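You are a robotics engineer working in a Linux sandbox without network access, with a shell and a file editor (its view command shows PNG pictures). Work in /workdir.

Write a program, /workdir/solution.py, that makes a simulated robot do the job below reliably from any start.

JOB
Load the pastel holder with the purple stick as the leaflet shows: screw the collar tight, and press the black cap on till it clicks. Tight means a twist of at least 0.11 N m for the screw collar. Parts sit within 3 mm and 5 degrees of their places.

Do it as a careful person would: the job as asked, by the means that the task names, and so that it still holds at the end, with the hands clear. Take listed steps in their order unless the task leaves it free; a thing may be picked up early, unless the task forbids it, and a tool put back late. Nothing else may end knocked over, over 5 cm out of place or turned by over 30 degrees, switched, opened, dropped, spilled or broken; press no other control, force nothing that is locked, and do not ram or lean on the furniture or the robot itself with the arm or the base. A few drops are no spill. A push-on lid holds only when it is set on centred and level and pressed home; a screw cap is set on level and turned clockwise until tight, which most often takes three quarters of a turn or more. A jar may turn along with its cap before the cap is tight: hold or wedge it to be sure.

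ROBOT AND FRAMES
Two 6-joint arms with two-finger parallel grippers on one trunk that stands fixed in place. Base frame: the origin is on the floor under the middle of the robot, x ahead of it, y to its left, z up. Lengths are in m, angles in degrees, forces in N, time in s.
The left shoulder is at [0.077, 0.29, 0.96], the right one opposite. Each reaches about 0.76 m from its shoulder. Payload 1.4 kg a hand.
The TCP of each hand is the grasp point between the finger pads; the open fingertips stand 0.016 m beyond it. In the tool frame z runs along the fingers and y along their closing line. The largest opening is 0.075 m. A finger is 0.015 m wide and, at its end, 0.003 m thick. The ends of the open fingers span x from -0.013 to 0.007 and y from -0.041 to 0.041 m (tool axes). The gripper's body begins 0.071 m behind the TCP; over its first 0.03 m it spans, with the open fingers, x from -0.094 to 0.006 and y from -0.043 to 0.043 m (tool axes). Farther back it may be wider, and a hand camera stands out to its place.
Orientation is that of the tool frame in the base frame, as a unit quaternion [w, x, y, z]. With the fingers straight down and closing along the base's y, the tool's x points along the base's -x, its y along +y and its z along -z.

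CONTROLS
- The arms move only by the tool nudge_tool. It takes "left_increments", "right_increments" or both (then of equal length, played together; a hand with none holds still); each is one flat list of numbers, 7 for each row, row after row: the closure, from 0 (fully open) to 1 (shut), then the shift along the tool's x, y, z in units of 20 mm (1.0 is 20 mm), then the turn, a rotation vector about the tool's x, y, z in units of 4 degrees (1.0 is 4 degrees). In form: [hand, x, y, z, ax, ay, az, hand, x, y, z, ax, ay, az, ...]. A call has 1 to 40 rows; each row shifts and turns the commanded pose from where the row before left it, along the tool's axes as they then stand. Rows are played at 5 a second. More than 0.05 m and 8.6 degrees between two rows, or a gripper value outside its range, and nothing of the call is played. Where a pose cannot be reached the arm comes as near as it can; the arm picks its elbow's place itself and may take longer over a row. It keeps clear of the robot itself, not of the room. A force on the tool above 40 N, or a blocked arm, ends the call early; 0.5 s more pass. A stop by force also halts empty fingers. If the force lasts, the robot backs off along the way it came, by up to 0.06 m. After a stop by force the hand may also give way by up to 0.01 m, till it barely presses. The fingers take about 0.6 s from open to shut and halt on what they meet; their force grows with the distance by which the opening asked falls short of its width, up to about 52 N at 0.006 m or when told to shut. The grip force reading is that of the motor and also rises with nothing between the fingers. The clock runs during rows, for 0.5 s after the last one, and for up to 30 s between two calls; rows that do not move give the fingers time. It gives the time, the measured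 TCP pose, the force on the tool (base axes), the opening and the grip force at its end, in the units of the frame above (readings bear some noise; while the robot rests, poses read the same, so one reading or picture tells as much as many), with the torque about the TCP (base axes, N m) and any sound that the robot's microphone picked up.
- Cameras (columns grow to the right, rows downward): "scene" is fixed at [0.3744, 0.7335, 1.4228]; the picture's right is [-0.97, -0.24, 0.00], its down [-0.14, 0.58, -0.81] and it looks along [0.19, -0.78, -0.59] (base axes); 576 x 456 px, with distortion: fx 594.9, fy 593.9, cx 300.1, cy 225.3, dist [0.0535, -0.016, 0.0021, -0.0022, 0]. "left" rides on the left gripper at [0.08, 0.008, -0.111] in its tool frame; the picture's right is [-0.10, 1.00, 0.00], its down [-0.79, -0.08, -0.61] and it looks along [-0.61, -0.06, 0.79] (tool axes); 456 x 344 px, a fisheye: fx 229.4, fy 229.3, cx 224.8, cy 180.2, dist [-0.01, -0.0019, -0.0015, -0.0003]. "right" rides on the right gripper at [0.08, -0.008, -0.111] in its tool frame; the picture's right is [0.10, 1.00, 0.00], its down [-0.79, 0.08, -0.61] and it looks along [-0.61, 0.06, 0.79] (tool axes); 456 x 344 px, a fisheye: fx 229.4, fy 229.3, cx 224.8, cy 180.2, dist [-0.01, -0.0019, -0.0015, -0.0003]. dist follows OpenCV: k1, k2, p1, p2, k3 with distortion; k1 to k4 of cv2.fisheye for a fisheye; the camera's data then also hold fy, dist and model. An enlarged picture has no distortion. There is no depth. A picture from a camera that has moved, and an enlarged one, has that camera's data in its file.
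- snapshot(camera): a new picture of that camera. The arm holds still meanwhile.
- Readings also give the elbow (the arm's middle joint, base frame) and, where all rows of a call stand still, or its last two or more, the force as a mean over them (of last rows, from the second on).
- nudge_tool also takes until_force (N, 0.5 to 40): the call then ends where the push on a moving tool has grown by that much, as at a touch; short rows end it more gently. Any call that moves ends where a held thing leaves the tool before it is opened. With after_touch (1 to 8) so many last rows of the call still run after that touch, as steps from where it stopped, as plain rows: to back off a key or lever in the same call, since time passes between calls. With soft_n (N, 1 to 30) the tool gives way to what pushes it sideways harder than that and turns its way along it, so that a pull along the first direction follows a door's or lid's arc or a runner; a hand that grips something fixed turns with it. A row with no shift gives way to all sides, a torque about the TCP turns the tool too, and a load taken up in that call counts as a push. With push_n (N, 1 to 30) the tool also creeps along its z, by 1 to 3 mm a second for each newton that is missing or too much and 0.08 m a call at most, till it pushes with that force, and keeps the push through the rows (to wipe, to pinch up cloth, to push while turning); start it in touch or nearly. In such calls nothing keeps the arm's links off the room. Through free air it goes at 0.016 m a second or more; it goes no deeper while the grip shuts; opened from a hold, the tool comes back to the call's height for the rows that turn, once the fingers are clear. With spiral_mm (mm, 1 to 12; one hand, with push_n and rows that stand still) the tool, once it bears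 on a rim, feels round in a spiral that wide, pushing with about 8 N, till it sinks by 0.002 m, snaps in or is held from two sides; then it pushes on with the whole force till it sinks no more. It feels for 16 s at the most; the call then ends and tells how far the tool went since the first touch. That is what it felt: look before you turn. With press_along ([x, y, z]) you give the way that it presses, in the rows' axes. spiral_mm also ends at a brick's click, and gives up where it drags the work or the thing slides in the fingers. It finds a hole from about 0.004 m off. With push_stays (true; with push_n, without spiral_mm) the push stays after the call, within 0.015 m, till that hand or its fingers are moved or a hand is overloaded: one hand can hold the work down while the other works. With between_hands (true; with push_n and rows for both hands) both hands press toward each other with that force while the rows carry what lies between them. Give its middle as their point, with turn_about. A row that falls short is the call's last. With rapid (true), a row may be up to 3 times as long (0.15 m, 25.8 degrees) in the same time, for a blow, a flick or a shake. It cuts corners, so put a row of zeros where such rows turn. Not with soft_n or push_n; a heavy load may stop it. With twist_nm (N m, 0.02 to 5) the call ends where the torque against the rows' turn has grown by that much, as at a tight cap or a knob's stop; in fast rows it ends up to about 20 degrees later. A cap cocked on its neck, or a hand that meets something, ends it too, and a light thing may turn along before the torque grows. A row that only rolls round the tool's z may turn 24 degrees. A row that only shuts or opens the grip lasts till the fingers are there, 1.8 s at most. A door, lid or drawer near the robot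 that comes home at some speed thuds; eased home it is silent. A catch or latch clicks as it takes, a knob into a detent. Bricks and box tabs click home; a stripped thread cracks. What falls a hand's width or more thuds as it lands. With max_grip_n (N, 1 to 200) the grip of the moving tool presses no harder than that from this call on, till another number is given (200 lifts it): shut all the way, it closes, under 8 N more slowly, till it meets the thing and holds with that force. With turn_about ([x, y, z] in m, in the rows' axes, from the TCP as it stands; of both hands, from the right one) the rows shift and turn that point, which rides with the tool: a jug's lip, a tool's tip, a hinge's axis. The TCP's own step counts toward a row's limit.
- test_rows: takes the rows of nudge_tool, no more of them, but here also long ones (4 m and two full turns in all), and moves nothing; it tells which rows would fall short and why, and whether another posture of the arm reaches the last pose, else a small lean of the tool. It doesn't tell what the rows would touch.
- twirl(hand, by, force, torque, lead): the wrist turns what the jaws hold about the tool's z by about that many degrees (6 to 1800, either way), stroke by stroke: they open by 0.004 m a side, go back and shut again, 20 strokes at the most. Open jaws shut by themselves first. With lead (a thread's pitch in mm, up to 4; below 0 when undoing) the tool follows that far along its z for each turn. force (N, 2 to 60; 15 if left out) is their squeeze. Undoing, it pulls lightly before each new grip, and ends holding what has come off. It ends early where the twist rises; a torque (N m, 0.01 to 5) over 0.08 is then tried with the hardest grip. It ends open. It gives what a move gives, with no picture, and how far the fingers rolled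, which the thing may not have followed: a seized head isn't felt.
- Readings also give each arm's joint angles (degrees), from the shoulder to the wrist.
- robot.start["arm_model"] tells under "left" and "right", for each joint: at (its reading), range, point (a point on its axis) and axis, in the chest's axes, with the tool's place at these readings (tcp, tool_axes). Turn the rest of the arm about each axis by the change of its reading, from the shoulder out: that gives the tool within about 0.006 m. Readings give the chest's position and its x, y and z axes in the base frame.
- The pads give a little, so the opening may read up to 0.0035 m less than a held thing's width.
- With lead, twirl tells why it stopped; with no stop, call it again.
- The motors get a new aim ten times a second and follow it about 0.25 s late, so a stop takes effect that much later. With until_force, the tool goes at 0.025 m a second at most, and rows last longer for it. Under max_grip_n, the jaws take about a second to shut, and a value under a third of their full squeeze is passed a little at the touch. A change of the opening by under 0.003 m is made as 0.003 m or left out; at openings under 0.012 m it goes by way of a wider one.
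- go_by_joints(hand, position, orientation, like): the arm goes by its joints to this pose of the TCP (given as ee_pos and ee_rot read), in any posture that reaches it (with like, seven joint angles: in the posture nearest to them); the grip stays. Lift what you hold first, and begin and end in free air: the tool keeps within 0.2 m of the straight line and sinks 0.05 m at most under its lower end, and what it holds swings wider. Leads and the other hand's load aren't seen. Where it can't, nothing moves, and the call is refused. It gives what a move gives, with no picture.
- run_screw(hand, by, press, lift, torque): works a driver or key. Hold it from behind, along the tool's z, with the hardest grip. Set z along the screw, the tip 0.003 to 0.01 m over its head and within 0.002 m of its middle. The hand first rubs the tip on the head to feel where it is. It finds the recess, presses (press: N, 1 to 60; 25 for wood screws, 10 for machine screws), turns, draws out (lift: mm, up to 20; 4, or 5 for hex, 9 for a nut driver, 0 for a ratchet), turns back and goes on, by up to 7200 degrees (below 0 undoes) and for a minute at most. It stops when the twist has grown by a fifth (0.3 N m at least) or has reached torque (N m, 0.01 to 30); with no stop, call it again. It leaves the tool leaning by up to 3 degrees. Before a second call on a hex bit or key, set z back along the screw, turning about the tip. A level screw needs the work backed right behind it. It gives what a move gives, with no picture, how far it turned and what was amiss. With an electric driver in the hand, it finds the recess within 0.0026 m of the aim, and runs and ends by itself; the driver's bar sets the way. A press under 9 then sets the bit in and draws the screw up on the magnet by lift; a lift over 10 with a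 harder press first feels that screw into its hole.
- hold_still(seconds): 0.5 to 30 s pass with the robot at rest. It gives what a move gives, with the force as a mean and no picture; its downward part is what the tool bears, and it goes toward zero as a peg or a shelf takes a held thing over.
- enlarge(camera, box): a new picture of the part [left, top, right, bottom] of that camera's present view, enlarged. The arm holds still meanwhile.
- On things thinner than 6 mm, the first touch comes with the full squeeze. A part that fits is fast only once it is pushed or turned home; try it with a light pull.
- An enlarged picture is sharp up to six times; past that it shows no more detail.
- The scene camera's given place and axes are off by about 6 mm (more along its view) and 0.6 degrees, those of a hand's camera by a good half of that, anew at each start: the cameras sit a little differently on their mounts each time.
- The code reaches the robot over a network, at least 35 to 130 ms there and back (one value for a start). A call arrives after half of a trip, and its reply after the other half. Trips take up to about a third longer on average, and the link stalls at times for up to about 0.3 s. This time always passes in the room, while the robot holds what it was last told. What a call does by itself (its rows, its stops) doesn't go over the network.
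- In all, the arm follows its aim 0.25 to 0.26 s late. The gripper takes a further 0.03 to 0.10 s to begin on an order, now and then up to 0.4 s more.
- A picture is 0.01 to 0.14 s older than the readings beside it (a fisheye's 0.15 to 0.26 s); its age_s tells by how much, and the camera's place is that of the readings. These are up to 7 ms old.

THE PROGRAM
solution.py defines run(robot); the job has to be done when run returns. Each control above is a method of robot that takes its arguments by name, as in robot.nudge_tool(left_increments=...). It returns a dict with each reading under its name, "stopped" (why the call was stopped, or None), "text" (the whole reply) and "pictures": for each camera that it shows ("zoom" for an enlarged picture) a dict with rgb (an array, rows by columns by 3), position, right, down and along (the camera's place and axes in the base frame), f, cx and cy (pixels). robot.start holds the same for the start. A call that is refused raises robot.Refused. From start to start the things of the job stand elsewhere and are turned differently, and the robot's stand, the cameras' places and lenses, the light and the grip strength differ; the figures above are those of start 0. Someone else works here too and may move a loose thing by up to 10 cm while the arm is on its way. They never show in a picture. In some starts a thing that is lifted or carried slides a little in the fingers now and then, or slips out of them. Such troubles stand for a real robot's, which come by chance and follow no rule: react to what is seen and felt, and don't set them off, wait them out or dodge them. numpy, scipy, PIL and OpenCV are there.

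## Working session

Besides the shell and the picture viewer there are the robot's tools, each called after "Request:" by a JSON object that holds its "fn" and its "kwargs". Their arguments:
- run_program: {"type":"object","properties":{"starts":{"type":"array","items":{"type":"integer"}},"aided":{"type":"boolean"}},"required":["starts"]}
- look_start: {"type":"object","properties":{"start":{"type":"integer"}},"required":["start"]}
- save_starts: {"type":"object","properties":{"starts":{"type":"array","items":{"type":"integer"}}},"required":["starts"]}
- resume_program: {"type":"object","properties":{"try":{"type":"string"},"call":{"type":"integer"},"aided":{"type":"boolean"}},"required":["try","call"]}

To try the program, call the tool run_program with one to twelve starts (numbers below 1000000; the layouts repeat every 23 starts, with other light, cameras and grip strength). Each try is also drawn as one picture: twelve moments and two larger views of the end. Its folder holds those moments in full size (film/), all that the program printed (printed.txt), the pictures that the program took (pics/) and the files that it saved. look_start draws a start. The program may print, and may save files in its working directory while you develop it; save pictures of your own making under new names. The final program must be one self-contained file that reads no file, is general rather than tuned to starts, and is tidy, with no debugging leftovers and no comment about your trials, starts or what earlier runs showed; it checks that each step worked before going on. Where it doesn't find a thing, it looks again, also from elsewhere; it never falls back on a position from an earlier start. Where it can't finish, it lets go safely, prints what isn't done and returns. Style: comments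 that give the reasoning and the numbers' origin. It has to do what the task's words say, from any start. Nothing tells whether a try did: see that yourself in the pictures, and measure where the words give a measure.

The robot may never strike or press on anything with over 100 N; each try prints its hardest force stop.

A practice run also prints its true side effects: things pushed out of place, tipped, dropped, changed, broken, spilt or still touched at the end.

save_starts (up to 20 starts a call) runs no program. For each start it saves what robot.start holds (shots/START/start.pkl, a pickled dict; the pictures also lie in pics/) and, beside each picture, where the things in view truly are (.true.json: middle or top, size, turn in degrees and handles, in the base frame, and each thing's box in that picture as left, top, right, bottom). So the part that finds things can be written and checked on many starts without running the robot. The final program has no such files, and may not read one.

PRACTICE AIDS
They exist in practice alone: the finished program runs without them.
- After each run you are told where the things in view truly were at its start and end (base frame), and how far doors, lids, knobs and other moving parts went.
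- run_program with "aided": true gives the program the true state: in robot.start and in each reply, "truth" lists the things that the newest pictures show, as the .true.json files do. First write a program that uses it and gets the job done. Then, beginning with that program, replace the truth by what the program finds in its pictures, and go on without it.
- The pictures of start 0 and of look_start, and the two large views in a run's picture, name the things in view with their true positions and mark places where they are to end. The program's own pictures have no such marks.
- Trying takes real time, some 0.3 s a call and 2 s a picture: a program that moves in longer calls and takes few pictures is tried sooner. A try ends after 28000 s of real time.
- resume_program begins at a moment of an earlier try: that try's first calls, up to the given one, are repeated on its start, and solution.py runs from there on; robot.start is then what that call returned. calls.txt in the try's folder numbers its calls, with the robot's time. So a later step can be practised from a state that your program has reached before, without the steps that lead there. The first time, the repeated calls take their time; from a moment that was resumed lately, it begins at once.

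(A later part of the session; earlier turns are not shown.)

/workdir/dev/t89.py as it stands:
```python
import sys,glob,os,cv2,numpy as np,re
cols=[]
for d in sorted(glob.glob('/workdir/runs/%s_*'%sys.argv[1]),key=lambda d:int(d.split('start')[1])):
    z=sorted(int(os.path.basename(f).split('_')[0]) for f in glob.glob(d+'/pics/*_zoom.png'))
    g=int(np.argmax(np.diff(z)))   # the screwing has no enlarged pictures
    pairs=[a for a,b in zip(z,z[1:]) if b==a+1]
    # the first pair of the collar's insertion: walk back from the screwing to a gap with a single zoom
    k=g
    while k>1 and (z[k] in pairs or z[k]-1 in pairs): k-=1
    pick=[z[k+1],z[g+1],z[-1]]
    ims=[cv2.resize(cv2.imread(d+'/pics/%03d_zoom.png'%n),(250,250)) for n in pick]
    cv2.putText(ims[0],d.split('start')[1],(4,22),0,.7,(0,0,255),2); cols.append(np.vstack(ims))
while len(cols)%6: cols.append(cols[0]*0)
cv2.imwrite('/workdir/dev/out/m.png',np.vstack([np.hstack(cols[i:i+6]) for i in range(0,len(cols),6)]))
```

```bash
cd /workdir; python3 dev/t89.py 052; for d in runs/052_*; do echo "== $d"; cat $d/printed.txt | cut -c1-220; done; sed -n 420,900p solution.py
```

```text
== runs/052_start124
== runs/052_start125
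== runs/052_start126
the right arm was stopped (stopped in row 9 (right hand): the held thing left the tool; the commanded pose is now the measured one), at [ 0.339 -0.183  0.809]
== runs/052_start127
== runs/052_start128
== runs/052_start129
== runs/052_start130
== runs/052_start131
== runs/052_start132
== runs/052_start133
== runs/052_start134
the cap is no longer where it was
== runs/052_start135
the cap is no longer where it was
    return ((inner[..., 0] - inner[..., 1]) - (outer[..., 0] - outer[..., 1])) / 60


def dark_step(inner, outer):
    """Strength of a change from a black finger to anything brighter."""
    return (outer - inner).sum(-1) / 400 * (inner.sum(-1) < 330)


def directions(along):
    """Which of eight directions each edge point has, and weights that keep long walls from outvoting a short end."""
    kinds = np.round(np.arctan2(along[:, 0], -along[:, 1]) / (np.pi / 8)).astype(int) % 8
    weights = (np.bincount(kinds)[kinds] + 5.0) ** -0.5
    return kinds, weights / weights.mean()


class Outline:
    """Model edges in one view, each with the picture's edge strength across it."""

    def __init__(self, view, points, tangents, reach, step=any_step, outward=None):
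        self.view, self.points = view, points
        uv, slopes = view.slopes(points)
        along = unit(np.einsum('nij,nj->ni', slopes, tangents))
        across = along[:, ::-1] * [1, -1]
        if outward is not None:
            across *= np.sign(np.einsum('ni,nij,nj->n', across, slopes, outward))[:, None]
        self.balance = directions(along)[1]
        self.pull = np.einsum('ni,nij->nj', across, slopes)
        self.offsets = np.arange(-np.ceil(reach), np.ceil(reach) + 0.1, 0.5)
        wide = np.arange(self.offsets[0] - 3, self.offsets[-1] + 3.1, 0.5)
        line = uv[:, None] + wide[:, None] * across[:, None]
        colour = sum(view.sample(line + s * along[:, None]) for s in (-1.5, 0, 1.5)) / 3
        self.strength = np.maximum(step(colour[:, 4:-8], colour[:, 8:-4]), 0) * view.inside(line[:, 6:-6])
        if step is wood_step:
            inner, outer = colour[:, :-12], colour[:, 12:]
            self.strength *= (woodiness(inner) > 0.5) & (woodiness(outer) < 0.33) & (outer.sum(-1) > 90)
        g = self.strength
        self.peaks = np.zeros(g.shape, bool)
        self.peaks[:, 1:-1] = (g[:, 1:-1] > g[:, :-2]) & (g[:, 1:-1] >= g[:, 2:]) & (g[:, 1:-1] > 0.025)

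    def match(self, expected, sigma):
        """For each point the likeliest edge near its expected offset: (offset, weight)."""
        merit = self.peaks * np.minimum(self.strength / 0.12, 1) ** 0.7 * (1 + np.minimum(self.strength, 1))
        merit = merit / (1 + ((self.offsets - expected[:, None]) / sigma) ** 2) ** 2
        rows, best = np.arange(len(merit)), np.clip(merit.argmax(1), 1, merit.shape[1] - 2)
        a, b, c = (self.strength[rows, best + k] for k in (-1, 0, 1))
        fine = np.clip(0.5 * (a - c) / np.minimum(a - 2 * b + c, -1e-9), -0.5, 0.5)
        return self.offsets[best] + 0.5 * fine, np.minimum(merit[rows, best], 1)

    def rates(self, about):
        """Pixels across each edge per unit of a twist about that point."""
        return np.hstack([self.pull, np.cross(self.points - about, self.pull)])


def solve_edges(outlines, rates, residual0, prior_info, sigmas, noise=0.7):
    """The step x that lays the outlines on the pictures' edges; rates give pixels per unit of x.

    Returns the step, the information that the edges gave and each outline's share of matches.
    """
    x = np.zeros(len(residual0))
    for sigma in sigmas:
        info, pull, shares = np.zeros_like(prior_info), np.zeros(len(x)), []
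        for outline, J in zip(outlines, rates):
            offset, weight = outline.match(J @ x, sigma)
            scale = weight / max(noise, sigma / 2) ** 2
            info += J.T @ (J * scale[:, None])
            pull += J.T @ (scale * offset)
            shares.append(weight)
        x = np.linalg.solve(info + prior_info, pull - prior_info @ residual0)
    return x, info, shares


def board_edges(board, eye):
    """The board's outline against the mat: the foot of the sides that face the eye, else the top."""
    points, outward = [], []
    local_eye = apply(inverse(board), eye)
    for out in ([1, 0, 0], [-1, 0, 0], [0, 1, 0], [0, -1, 0]):
        out = np.array(out, float)
        middle, run = out * np.r_[BOARD_HALF, 0], np.abs(np.cross(out, UP)) * np.r_[BOARD_HALF, 0]
        if (local_eye - middle) @ out > 0:
            middle[2] = TABLE_Z - BOARD_Z
        count = int(norm(run) / (4 * MM))
        points.append(middle + np.linspace(-0.97, 0.97, count)[:, None] * run)
        outward.append(np.tile(out, (count, 1)))
    outward = np.vstack(outward) @ board[:3, :3].T
    return apply(board, np.vstack(points)), np.cross(outward, UP), outward


def finger_edges(T, opening):
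    """The fingers' outlines as their own camera sees them (mm, measured from its pictures)."""
    lines = [((7, 1.9, 12), (7, 5.4, -8), (0, 1, 0), 14), ((7, 6.7, -14), (7, 17.7, -40), (0, 1, 0), 14),
             ((7, 0.3, 13.2), (7, 1.3, 13.2), (0, 0, 1), 4), ((-11.5, 0, 11), (-33.2, 0, -20), (0, -1, 0), 14)]
    points, tangents, outward = [], [], []
    for side in (1, -1):
        for a, b, out, count in lines:
            a, b = (np.array([p[0] * MM, side * (p[1] * MM + opening / 2), p[2] * MM]) for p in (a, b))
            points.append(np.linspace(a, b, count))
            tangents.append(np.tile(unit(b - a), (count, 1)))
            outward.append(np.tile(np.multiply(out, [1, side, 1]), (count, 1)))
    return apply(T, np.vstack(points)), np.vstack(tangents) @ T[:3, :3].T, np.vstack(outward) @ T[:3, :3].T


def locate_camera(view, edges, step, reaches, things=(), screened=True):
    """Corrects view.T so that the known edges fit. Returns the information, the points met and those shown."""
    prior, prior_info = view.T.copy(), np.linalg.inv(view.cov)
    for reach in reaches:
        points, tangents, outward = edges(view.eye)
        seen = view.sees(points, things) if screened else view.inside(view.project(points))
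        if seen.sum() < 10:
            return np.zeros((6, 6)), 0, 0
        outline = Outline(view, points[seen], tangents[seen], reach, step, outward[seen])
        x, info, weights = solve_edges([outline], [-outline.rates(view.eye)], twist_between(prior, view.T),
                                       prior_info, np.geomspace(reach, max(reach / 4, 1), 5))
        view.T = twisted(view.T, x)
    return info, int((weights[0] > 0.3).sum()), int(seen.sum())


def shown_edges(view, thing, others):
    """The points on the thing's edges that this view shows, with their tangents."""
    points, tangents = thing.shape.edges(apply(inverse(thing.T), view.eye))
    points, tangents = apply(thing.T, points), tangents @ thing.T[:3, :3].T
    seen = view.sees(points, (thing, *(t for t in others if t is not thing)))
    return points[seen], tangents[seen]


class EdgeMaps:
    """A view's edge strength in eight directions, at a given grain (m a pixel), to slide outlines over."""

    def __init__(self, view, point, reach, grain=0.4 * MM):
        self.view, self.grain = view, grain
        self.scale = min(norm(point - view.eye) / view.focal[0] / grain, 1.0)
        self.reach = int(reach / norm(point - view.eye) * view.focal[0] * self.scale) + 1
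        small = cv2.GaussianBlur(cv2.resize(view.rgb, None, fx=self.scale, fy=self.scale,
                                            interpolation=cv2.INTER_AREA), (0, 0), 0.7)
        gx, gy = (cv2.Sobel(small, -1, *d) / 4 / (np.linalg.norm(small, axis=2, keepdims=True) + 60)
                  for d in ((1, 0), (0, 1)))
        g = [np.linalg.norm(np.cos(a) * gx + np.sin(a) * gy, axis=2) for a in np.arange(8) * np.pi / 8]
        self.maps = []
        for k in range(8):
            edge = np.maximum(g[k] - g[k - 4] - 0.01, 0).astype(np.float32)
            edge = cv2.GaussianBlur(edge / (edge + 0.06), (0, 0), 0.8)
            self.maps.append(np.pad(edge - cv2.blur(edge, (15, 15)), self.reach + 1))

    def scores(self, points, tangents):
        """The mean strength under these edges for each shift within reach."""
        uv, slopes = self.view.slopes(points)
        kinds, weights = directions(np.einsum('nij,nj->ni', slopes, tangents))
        side = 2 * self.reach + 1
        total = np.zeros((side, side), np.float32)
        for (u, v), k, weight in zip(np.floor((uv + 0.5) * self.scale).astype(int), kinds, weights):
            total += weight * self.maps[k][v + 1:v + 1 + side, u + 1:u + 1 + side]
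        return total / max(len(points), 30)

    def best(self, points, tangents):
        """The best score and its shift in the view's pixels; of like scores the nearer wins."""
        steps = np.arange(-self.reach, self.reach + 1)
        scores = self.scores(points, tangents) * (1 - 0.2 * (steps ** 2 + steps[:, None] ** 2) / self.reach ** 2)
        v, u = np.unravel_index(scores.argmax(), scores.shape)
        return float(scores[v, u]), steps[[u, v]] / self.scale


def place(movers, poses):
    for mover, T in zip(movers, poses):
        mover.T = T


def fit_things(views, things, cov, reach, expected=None):
    """Moves the things (and, within their covariance, the cameras) till their edges fit in all views.

    cov is that of all the things' twists from the expected poses (of things and cameras; their
    present ones if left out). The things are first slid as a whole within reach (m).
    Returns for each thing its share of matched edge points.
    """
    movers = [*things, *views]
    expected = expected or [m.T for m in movers]
    prior_info = np.linalg.inv(block_diag(cov, *[v.cov for v in views]))

    def sightings():
        for j, view in enumerate(views):
            for i, thing in enumerate(things):
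                points, tangents = shown_edges(view, thing, things)
                if len(points) >= 12:
                    yield i, j, points, tangents

    def spread_out(i, j, rates):
        J = np.zeros((len(rates(views[j].eye)), len(movers), 6))
        J[:, i], J[:, len(things) + j] = rates(things[i].at), -rates(views[j].eye)
        return J.reshape(len(J), -1)

    def take(step):
        for m, twist in zip(movers, step.reshape(-1, 6)):
            m.T = twisted(m.T, twist)

    def refine(near):
        seen = list(sightings())
        outlines, rates, owners = [], [], [i for i, *_ in seen]
        for k, (i, j, points, tangents) in enumerate(seen):
            pixels = max(near * views[j].focal[0] / norm(things[i].at - views[j].eye), 2.0)
            outlines.append(Outline(views[j], points, tangents, pixels))
            # Blur and light change a thing's apparent size by about 1 %, which must not be taken for depth.
            swell = 0.01 * (outlines[-1].pull * (points - points.mean(0))).sum(1)
            rates.append(np.hstack([spread_out(i, j, outlines[-1].rates), np.outer(swell, np.eye(len(seen))[k])]))
        wide = max((outline.offsets[-1] for outline in outlines), default=2.0)
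        residual = np.concatenate([*(twist_between(p, m.T) for p, m in zip(expected, movers)), np.zeros(len(seen))])
        step, _, weights = solve_edges(outlines, rates, residual, block_diag(prior_info, np.eye(len(seen))),
                                       np.geomspace(wide / 1.5, max(wide / 4, 1.2), 5), noise=1.5)
        take(step[:len(prior_info)])
        weights = [w * outline.balance for w, outline in zip(weights, outlines)]
        return np.array([np.concatenate([[0.0]] + [w for w, i in zip(weights, owners) if i == k]).mean()
                         for k in range(len(things))])

    if reach:
        info, pull = prior_info.copy(), np.zeros(len(prior_info))
        for j, view in enumerate(views):
            points, tangents = map(np.vstack, zip(*[shown_edges(view, thing, things) for thing in things]))
            if len(points) >= 12:
                maps = EdgeMaps(view, things[0].at, reach)
                score, shift = maps.best(points, tangents)
                middle, slopes = points.mean(0), view.slopes(points.mean(0))[1]
                J = spread_out(0, j, lambda about: np.hstack([slopes, np.cross(middle - about, slopes)]))
                weight = (maps.scale * score / 0.3) ** 2
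                info, pull = info + weight * J.T @ J, pull + weight * J.T @ shift
        take(np.linalg.solve(info, pull))
    # A wide search finds a thing that is tilted, but can draw a rim to a stronger edge beside it.
    start, fits = [m.T for m in movers], []
    for nears in ((0.7, 0.5, 0.4), (1.5, 1.0, 0.7, 0.5, 0.4)):
        place(movers, start)
        for near in nears:
            shares = refine(near * MM)
        fits.append((shares, [m.T for m in movers]))
    shares, poses = max(fits, key=lambda fit: fit[0].sum())
    place(movers, poses)
    return shares


def slide(maps, part, cov, others):
    """The part shifted, within three standard deviations, to where all views together show its edges best.

    Also gives how much stronger than by chance (0.06) the edges are there, summed over their points.
    """
    variances, axes = np.linalg.eigh(cov[:3, :3])
    sds = np.sqrt(variances)
    steps = np.stack(np.meshgrid(*[np.arange(-3, 3, 1.25 * maps[0].grain / sd) for sd in sds]), -1).reshape(-1, 3)
    steps = steps[(steps ** 2).sum(1) < 9]
    shifts, total, strength = steps * sds @ axes.T, np.zeros(len(steps)), np.zeros(len(steps))
    for edge_maps in maps:
        points, tangents = shown_edges(edge_maps.view, part, others)
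        if len(points) >= 12:
            pixels = shifts @ edge_maps.view.slopes(points.mean(0))[1].T * edge_maps.scale
            u, v = np.clip(np.round(pixels).astype(int) + edge_maps.reach, 0, 2 * edge_maps.reach).T
            scores = edge_maps.scores(points, tangents)[v, u]
            total += scores * np.sqrt(len(points))
            strength += (scores - 0.06) * len(points)
    best = np.argmax(total * (1 - 0.015 * (steps ** 2).sum(1)))
    return part.moved(pose(np.eye(3), shifts[best])), strength[best]


def fit_on_stack(views, stack, guesses, riding):
    """Fits the holder's parts, then one more part near them. Returns its share of matched edge points, and it.

    The guesses (part, covariance) are tried till one fits well; if riding, they move along with the barrel.
    """
    # The parts stray together with the barrel's foot, and each a little within its play.
    foot = stack[0].end(-1)
    ride = np.vstack([np.block([[np.eye(3), np.cross(np.eye(3), t.at - foot).T], [np.zeros((3, 3)), np.eye(3)]])
                      for t in stack])
    play = [spread(0.3 * MM, (1.5 if t.shape is STICK else 0.5) * DEG) for t in stack]
    stack_cov = ride @ spread(3 * MM, 1.0 * DEG) @ ride.T + block_diag(*play)
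    movers = [*stack, *views]
    expected = [m.T for m in movers]
    for view in views:
        view.screens.append(guesses[0][0])
    fit_things(views, stack, stack_cov, 0.01)
    for view in views:
        view.screens.pop()
    maps = [EdgeMaps(view, guesses[0][0].at, 0.016) for view in views]
    start, best = [m.T for m in movers], (-1, None, None)
    for guess, cov in guesses:
        place(movers, start)
        if riding:
            guess = guess.moved(start[0] @ inverse(expected[0]))
        part = slide(maps, guess, cov, stack)[0]
        share = fit_things(views, [part, *stack], block_diag(cov, stack_cov), 0, [guess.T, *expected])[0]
        if share > best[0] + 0.06:  # the likelier guess comes first, and wins a close match
            best = share, part, [m.T for m in movers]
        if share > 0.7:
            break
    place(movers, best[2])
    return best[:2]


# ---------------------------------------------------------------- finding things

CELL = 3 * MM
TABLE_X, TABLE_Y = np.arange(0.15, 0.95, CELL), np.arange(-0.65, 0.65, CELL)


def lay_pattern(plan, pattern, height):
    """Lays the pattern (a function of x and y about its middle) over a plan of the table.

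    Returns the best score (1 at most) and the pattern's pose.
    """
    around = grid(*[np.arange(-0.27, 0.27 + CELL / 2, CELL)] * 2, 0)
    best = -np.inf, None
    for yaw in np.radians(np.arange(-30, 31, 1.0)):
        weights = pattern(*np.moveaxis(around @ rot(yaw * UP), -1, 0)[:2])
        scores = cv2.filter2D(np.float32(plan), -1, np.float32(weights / np.abs(weights).sum()))
        i, k = np.unravel_index(scores.argmax(), scores.shape)
        if scores[i, k] > best[0]:
            best = scores[i, k], pose(rot(yaw * UP), [TABLE_X[i], TABLE_Y[k], height])
    return best


def find_board(view):
    """The board, by its colour: wood inside its outline, mat around it."""
    def pattern(x, y):
        out = np.maximum(np.abs(x) - BOARD_HALF[0], np.abs(y) - BOARD_HALF[1])
        return (out < 0) * np.where(out > -0.02, 1.0, 0.3) - ((out > 0) & (out < 0.02))

    cells = grid(TABLE_X, TABLE_Y, BOARD_Z)
    uv = view.project(cells)
    seen = view.sees(cells.reshape(-1, 3)).reshape(cells.shape[:2]) & (cells[..., 0] > 0.28)  # the floor is wood too
    return lay_pattern(np.clip(4 * woodiness(view.sample(uv)) - 1.6, -1, 1) * seen, pattern, BOARD_Z)


def plan_of(views, measure, height, things, region):
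    """The mean of a measure of the pictures over the table's cells, at that height; near views count more.

    Only sight lines that pass the height and meet the table within the region count.
    """
    cells = grid(TABLE_X, TABLE_Y, height)
    where = region(cells)
    points = cells[where]
    total, count = np.zeros(where.shape), np.full(where.shape, 0.4)
    for view in views:
        rays = points - view.eye
        seen = view.sees(points, things) & region(points + rays * (TABLE_Z - height) / rays[:, 2:])
        weight = seen * 0.3 / np.linalg.norm(rays, axis=1)
        total[where] += weight * view.sample(view.project(cells), np.float32(measure(view.smooth)))[where]
        count[where] += weight
    return total / count


def find_border(views, board, things, measure, near, far):
    """A line 0.42 m long, between these distances behind the board's middle, across which the measure rises."""
    def region(points):
        x, y, _ = np.moveaxis(apply(inverse(board), points), -1, 0)
        return (x > near) & (x < far) & (np.abs(y) < 0.35)

    plan = plan_of(views, lambda rgb: np.clip(measure(rgb), -1, 1), TABLE_Z, things, region)
    return lay_pattern(plan, lambda x, y: np.sign(x) * (np.abs(x) < 0.015) * (np.abs(y) < 0.21), TABLE_Z)


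def paper(rgb):
    return blueness(rgb) / 0.06 - 1


def mat(rgb):
    return np.minimum((0.3 - woodiness(rgb)) / 0.15, (0.13 - blueness(rgb)) / 0.04)


def likeness(shape, rgb):
    """How much each pixel looks like the part, from 0 to 1."""
    blue, light = blueness(rgb), rgb.mean(-1)
    if shape is STICK:
        return np.clip((blue - 0.3) / 0.2, 0, 1) * (woodiness(rgb) > -0.4)
    grey = np.clip(blue / 0.15, 0, 1) * (blue < 0.4)
    if shape is CAP:
        return np.clip((100 - light) / 40, 0, 1) * (0.5 + 0.5 * grey)
    # Metal has sharp lights and dark holes, unlike the smudges on the mat.
    contrast = cv2.morphologyEx(light, cv2.MORPH_GRADIENT, np.ones((9, 9))) / 100
    return grey * np.clip(contrast, 0.3, 1)


def blobs(views, shape, things, region):
    """Places, the likeliest first, where the views agree on a spot that looks like the part."""
    height = BOARD_Z + 0.012
    plan = np.float32(plan_of(views, lambda rgb: likeness(shape, rgb), height, things, region))
    scores = cv2.GaussianBlur(plan, (0, 0), 0.005 / CELL) - cv2.GaussianBlur(plan, (0, 0), 0.03 / CELL)
    peaks = np.argwhere((scores == cv2.dilate(scores, np.ones((15, 15)))) & (scores > 0.08))
    return sorted(((scores[i, k], np.array([TABLE_X[i], TABLE_Y[k], height])) for i, k in peaks), key=lambda b: -b[0])


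def attitudes(count, *slants):
    """Axes with these slants from upright (degrees), each in so many headings."""
    return [np.cos(slant) * UP + np.sin(slant) * level(heading)
            for slant in np.radians(slants) for heading in np.arange(count) * 2 * np.pi / count]


# Ways in which a part may rest: standing or lying; tipped over the board's edge; and, once it has been dropped,
# leaning on something. The collar also rests on its neck and shoulder, slanting by 133 degrees.
PLAIN = [UP, -UP] + attitudes(24, 90)
TIPPED = attitudes(24, 76, 104) + attitudes(8, 20, 160)
LEANING = attitudes(16, 42, 60, 120, 135)


def resting(shape, point, axis, floor):
    """The part with that axis, its lowest point on the floor."""
    part = standing(shape, flat(point), axis)
    return part.moved(pose(np.eye(3), (floor - part.skin[:, 2].min()) * UP))


def evidence(views, part):
    """How many more of the part's edge points meet edges in the pictures than would by chance, and their share.

    All directions count about alike, so that one straight line, as the table's edge, makes no part.
    """
    weights = [np.zeros(1)]
    for view in views:
        points, tangents = shown_edges(view, part, ())
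        if len(points) >= 12:
            pixels = max(0.4 * MM * view.focal[0] / norm(part.at - view.eye), 1.5)
            outline = Outline(view, points, tangents, 2 * pixels)
            weights.append(outline.balance * outline.match(np.zeros(len(points)), pixels)[1])
    weights = np.concatenate(weights)
    return (weights - 0.35).sum(), weights.mean()


def recognise(views, shapes, point, reach, floors, others):
    """The part and pose near the point that explain the pictures best: (evidence, share, part)."""
    ball = point + 0.04 * (np.array(list(np.ndindex(5, 5, 3))) / [2, 2, 4] - [1, 1, 0])
    for view in views:  # only what can hide the place need be tried
        view.screens = [s for s in (*view.screens, *others) if s.hides(ball, view.eye).any()]
    maps = [EdgeMaps(view, point, reach, 1.3 * MM) for view in views]
    cameras, cov = [view.T for view in views], spread([reach / 3, reach / 3, 3.5 * MM], 0)

    def likeliest(shape):
        """The views must agree on one place: in a single view, a neighbour may match the outline better."""
        def ranked(axes, weight=1.0):
            guesses = [slide(maps, resting(shape, point, axis, np.mean(floors)), cov, ()) for axis in axes]
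            return [(part, weight * score) for part, score in guesses]

        usual, odd = ranked(PLAIN), ranked(LEANING)
        (usual if len(floors) > 1 else odd).extend(ranked(TIPPED, 0.95))
        return [part for guesses, count in ((usual, 3), (odd, 2))
                for part, _ in sorted(guesses, key=lambda guess: -guess[1])[:count]]

    def fitted(part):
        for _ in range(2):
            fit_things(views, [part], spread(3 * MM, 8 * DEG), 0.003)
        fit = *evidence(views, part), part, [view.T for view in views]
        place(views, cameras)
        return fit

    found = [fitted(part) for shape in shapes for part in likeliest(shape)]
    # The best is also tried end for end, as an open end looks much like a shut one, and between the headings.
    for turn in (-np.eye(3), rot(6 * DEG * UP), rot(-6 * DEG * UP)):
        part = max(found, key=lambda fit: fit[0])[2]
        found.append(fitted(standing(part.shape, part.at, turn @ part.axis)))
    *best, poses = max(found, key=lambda fit: fit[0])
    place(views, poses)
    return best


def slit_vote(view, collet):
    """The collet's slits are dark lines in its upper half only; its gleams run along both halves."""
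    turns = azimuth(apply(inverse(collet.T), view.eye)) + np.radians(np.arange(-66, 67, 3))
    valleys = []
    for half in (1, -1):
        points = apply(collet.T, [[COLLET.radius * level(a) + half * h * MM * UP for h in range(5, 12)] for a in turns])
        light = np.log(view.sample(view.project(points)).mean(-1) + 15)
        seen = view.sees(points.reshape(-1, 3)).reshape(light.shape).all(1)
        depth = np.median(np.minimum(light[:-8], light[8:]) - light[4:-4], 1)
        valleys.append(np.where(seen[:-8] & seen[8:], np.maximum(depth, 0), np.nan))
    difference = np.nan_to_num(valleys[0] - valleys[1])
    return (difference.max() + difference.min()) / 0.3  # a slit is about 0.6 deep, all else under 0.1


def bore_vote(view, cap):
    """The cap's shut end is evenly bright. At its open end, the chamfer is about twice as bright
    as the bore, or more.
    """
    end = np.sign((view.eye - cap.at) @ cap.axis)
    ring = np.array([level(a) for a in np.radians(range(0, 360, 10))])
    areas = [apply(cap.T, np.vstack([r * MM * ring for r in radii]) + end * CAP.half * UP)
             for radii in ((3, 5.5, 8), (11.3,))]
    shown = [points[view.sees(points)] for points in areas]
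    facing = end * unit(view.eye - cap.end(end)) @ cap.axis
    if facing < 0.3 or any(len(s) < 0.65 * len(a) for s, a in zip(shown, areas)):
        return 0.0
    middle, rim = (np.median(view.sample(view.project(points)[None]).mean(-1)) + 2 for points in shown)
    return end * max((0.35 - np.log(rim / middle)) / 0.25, -2)
```

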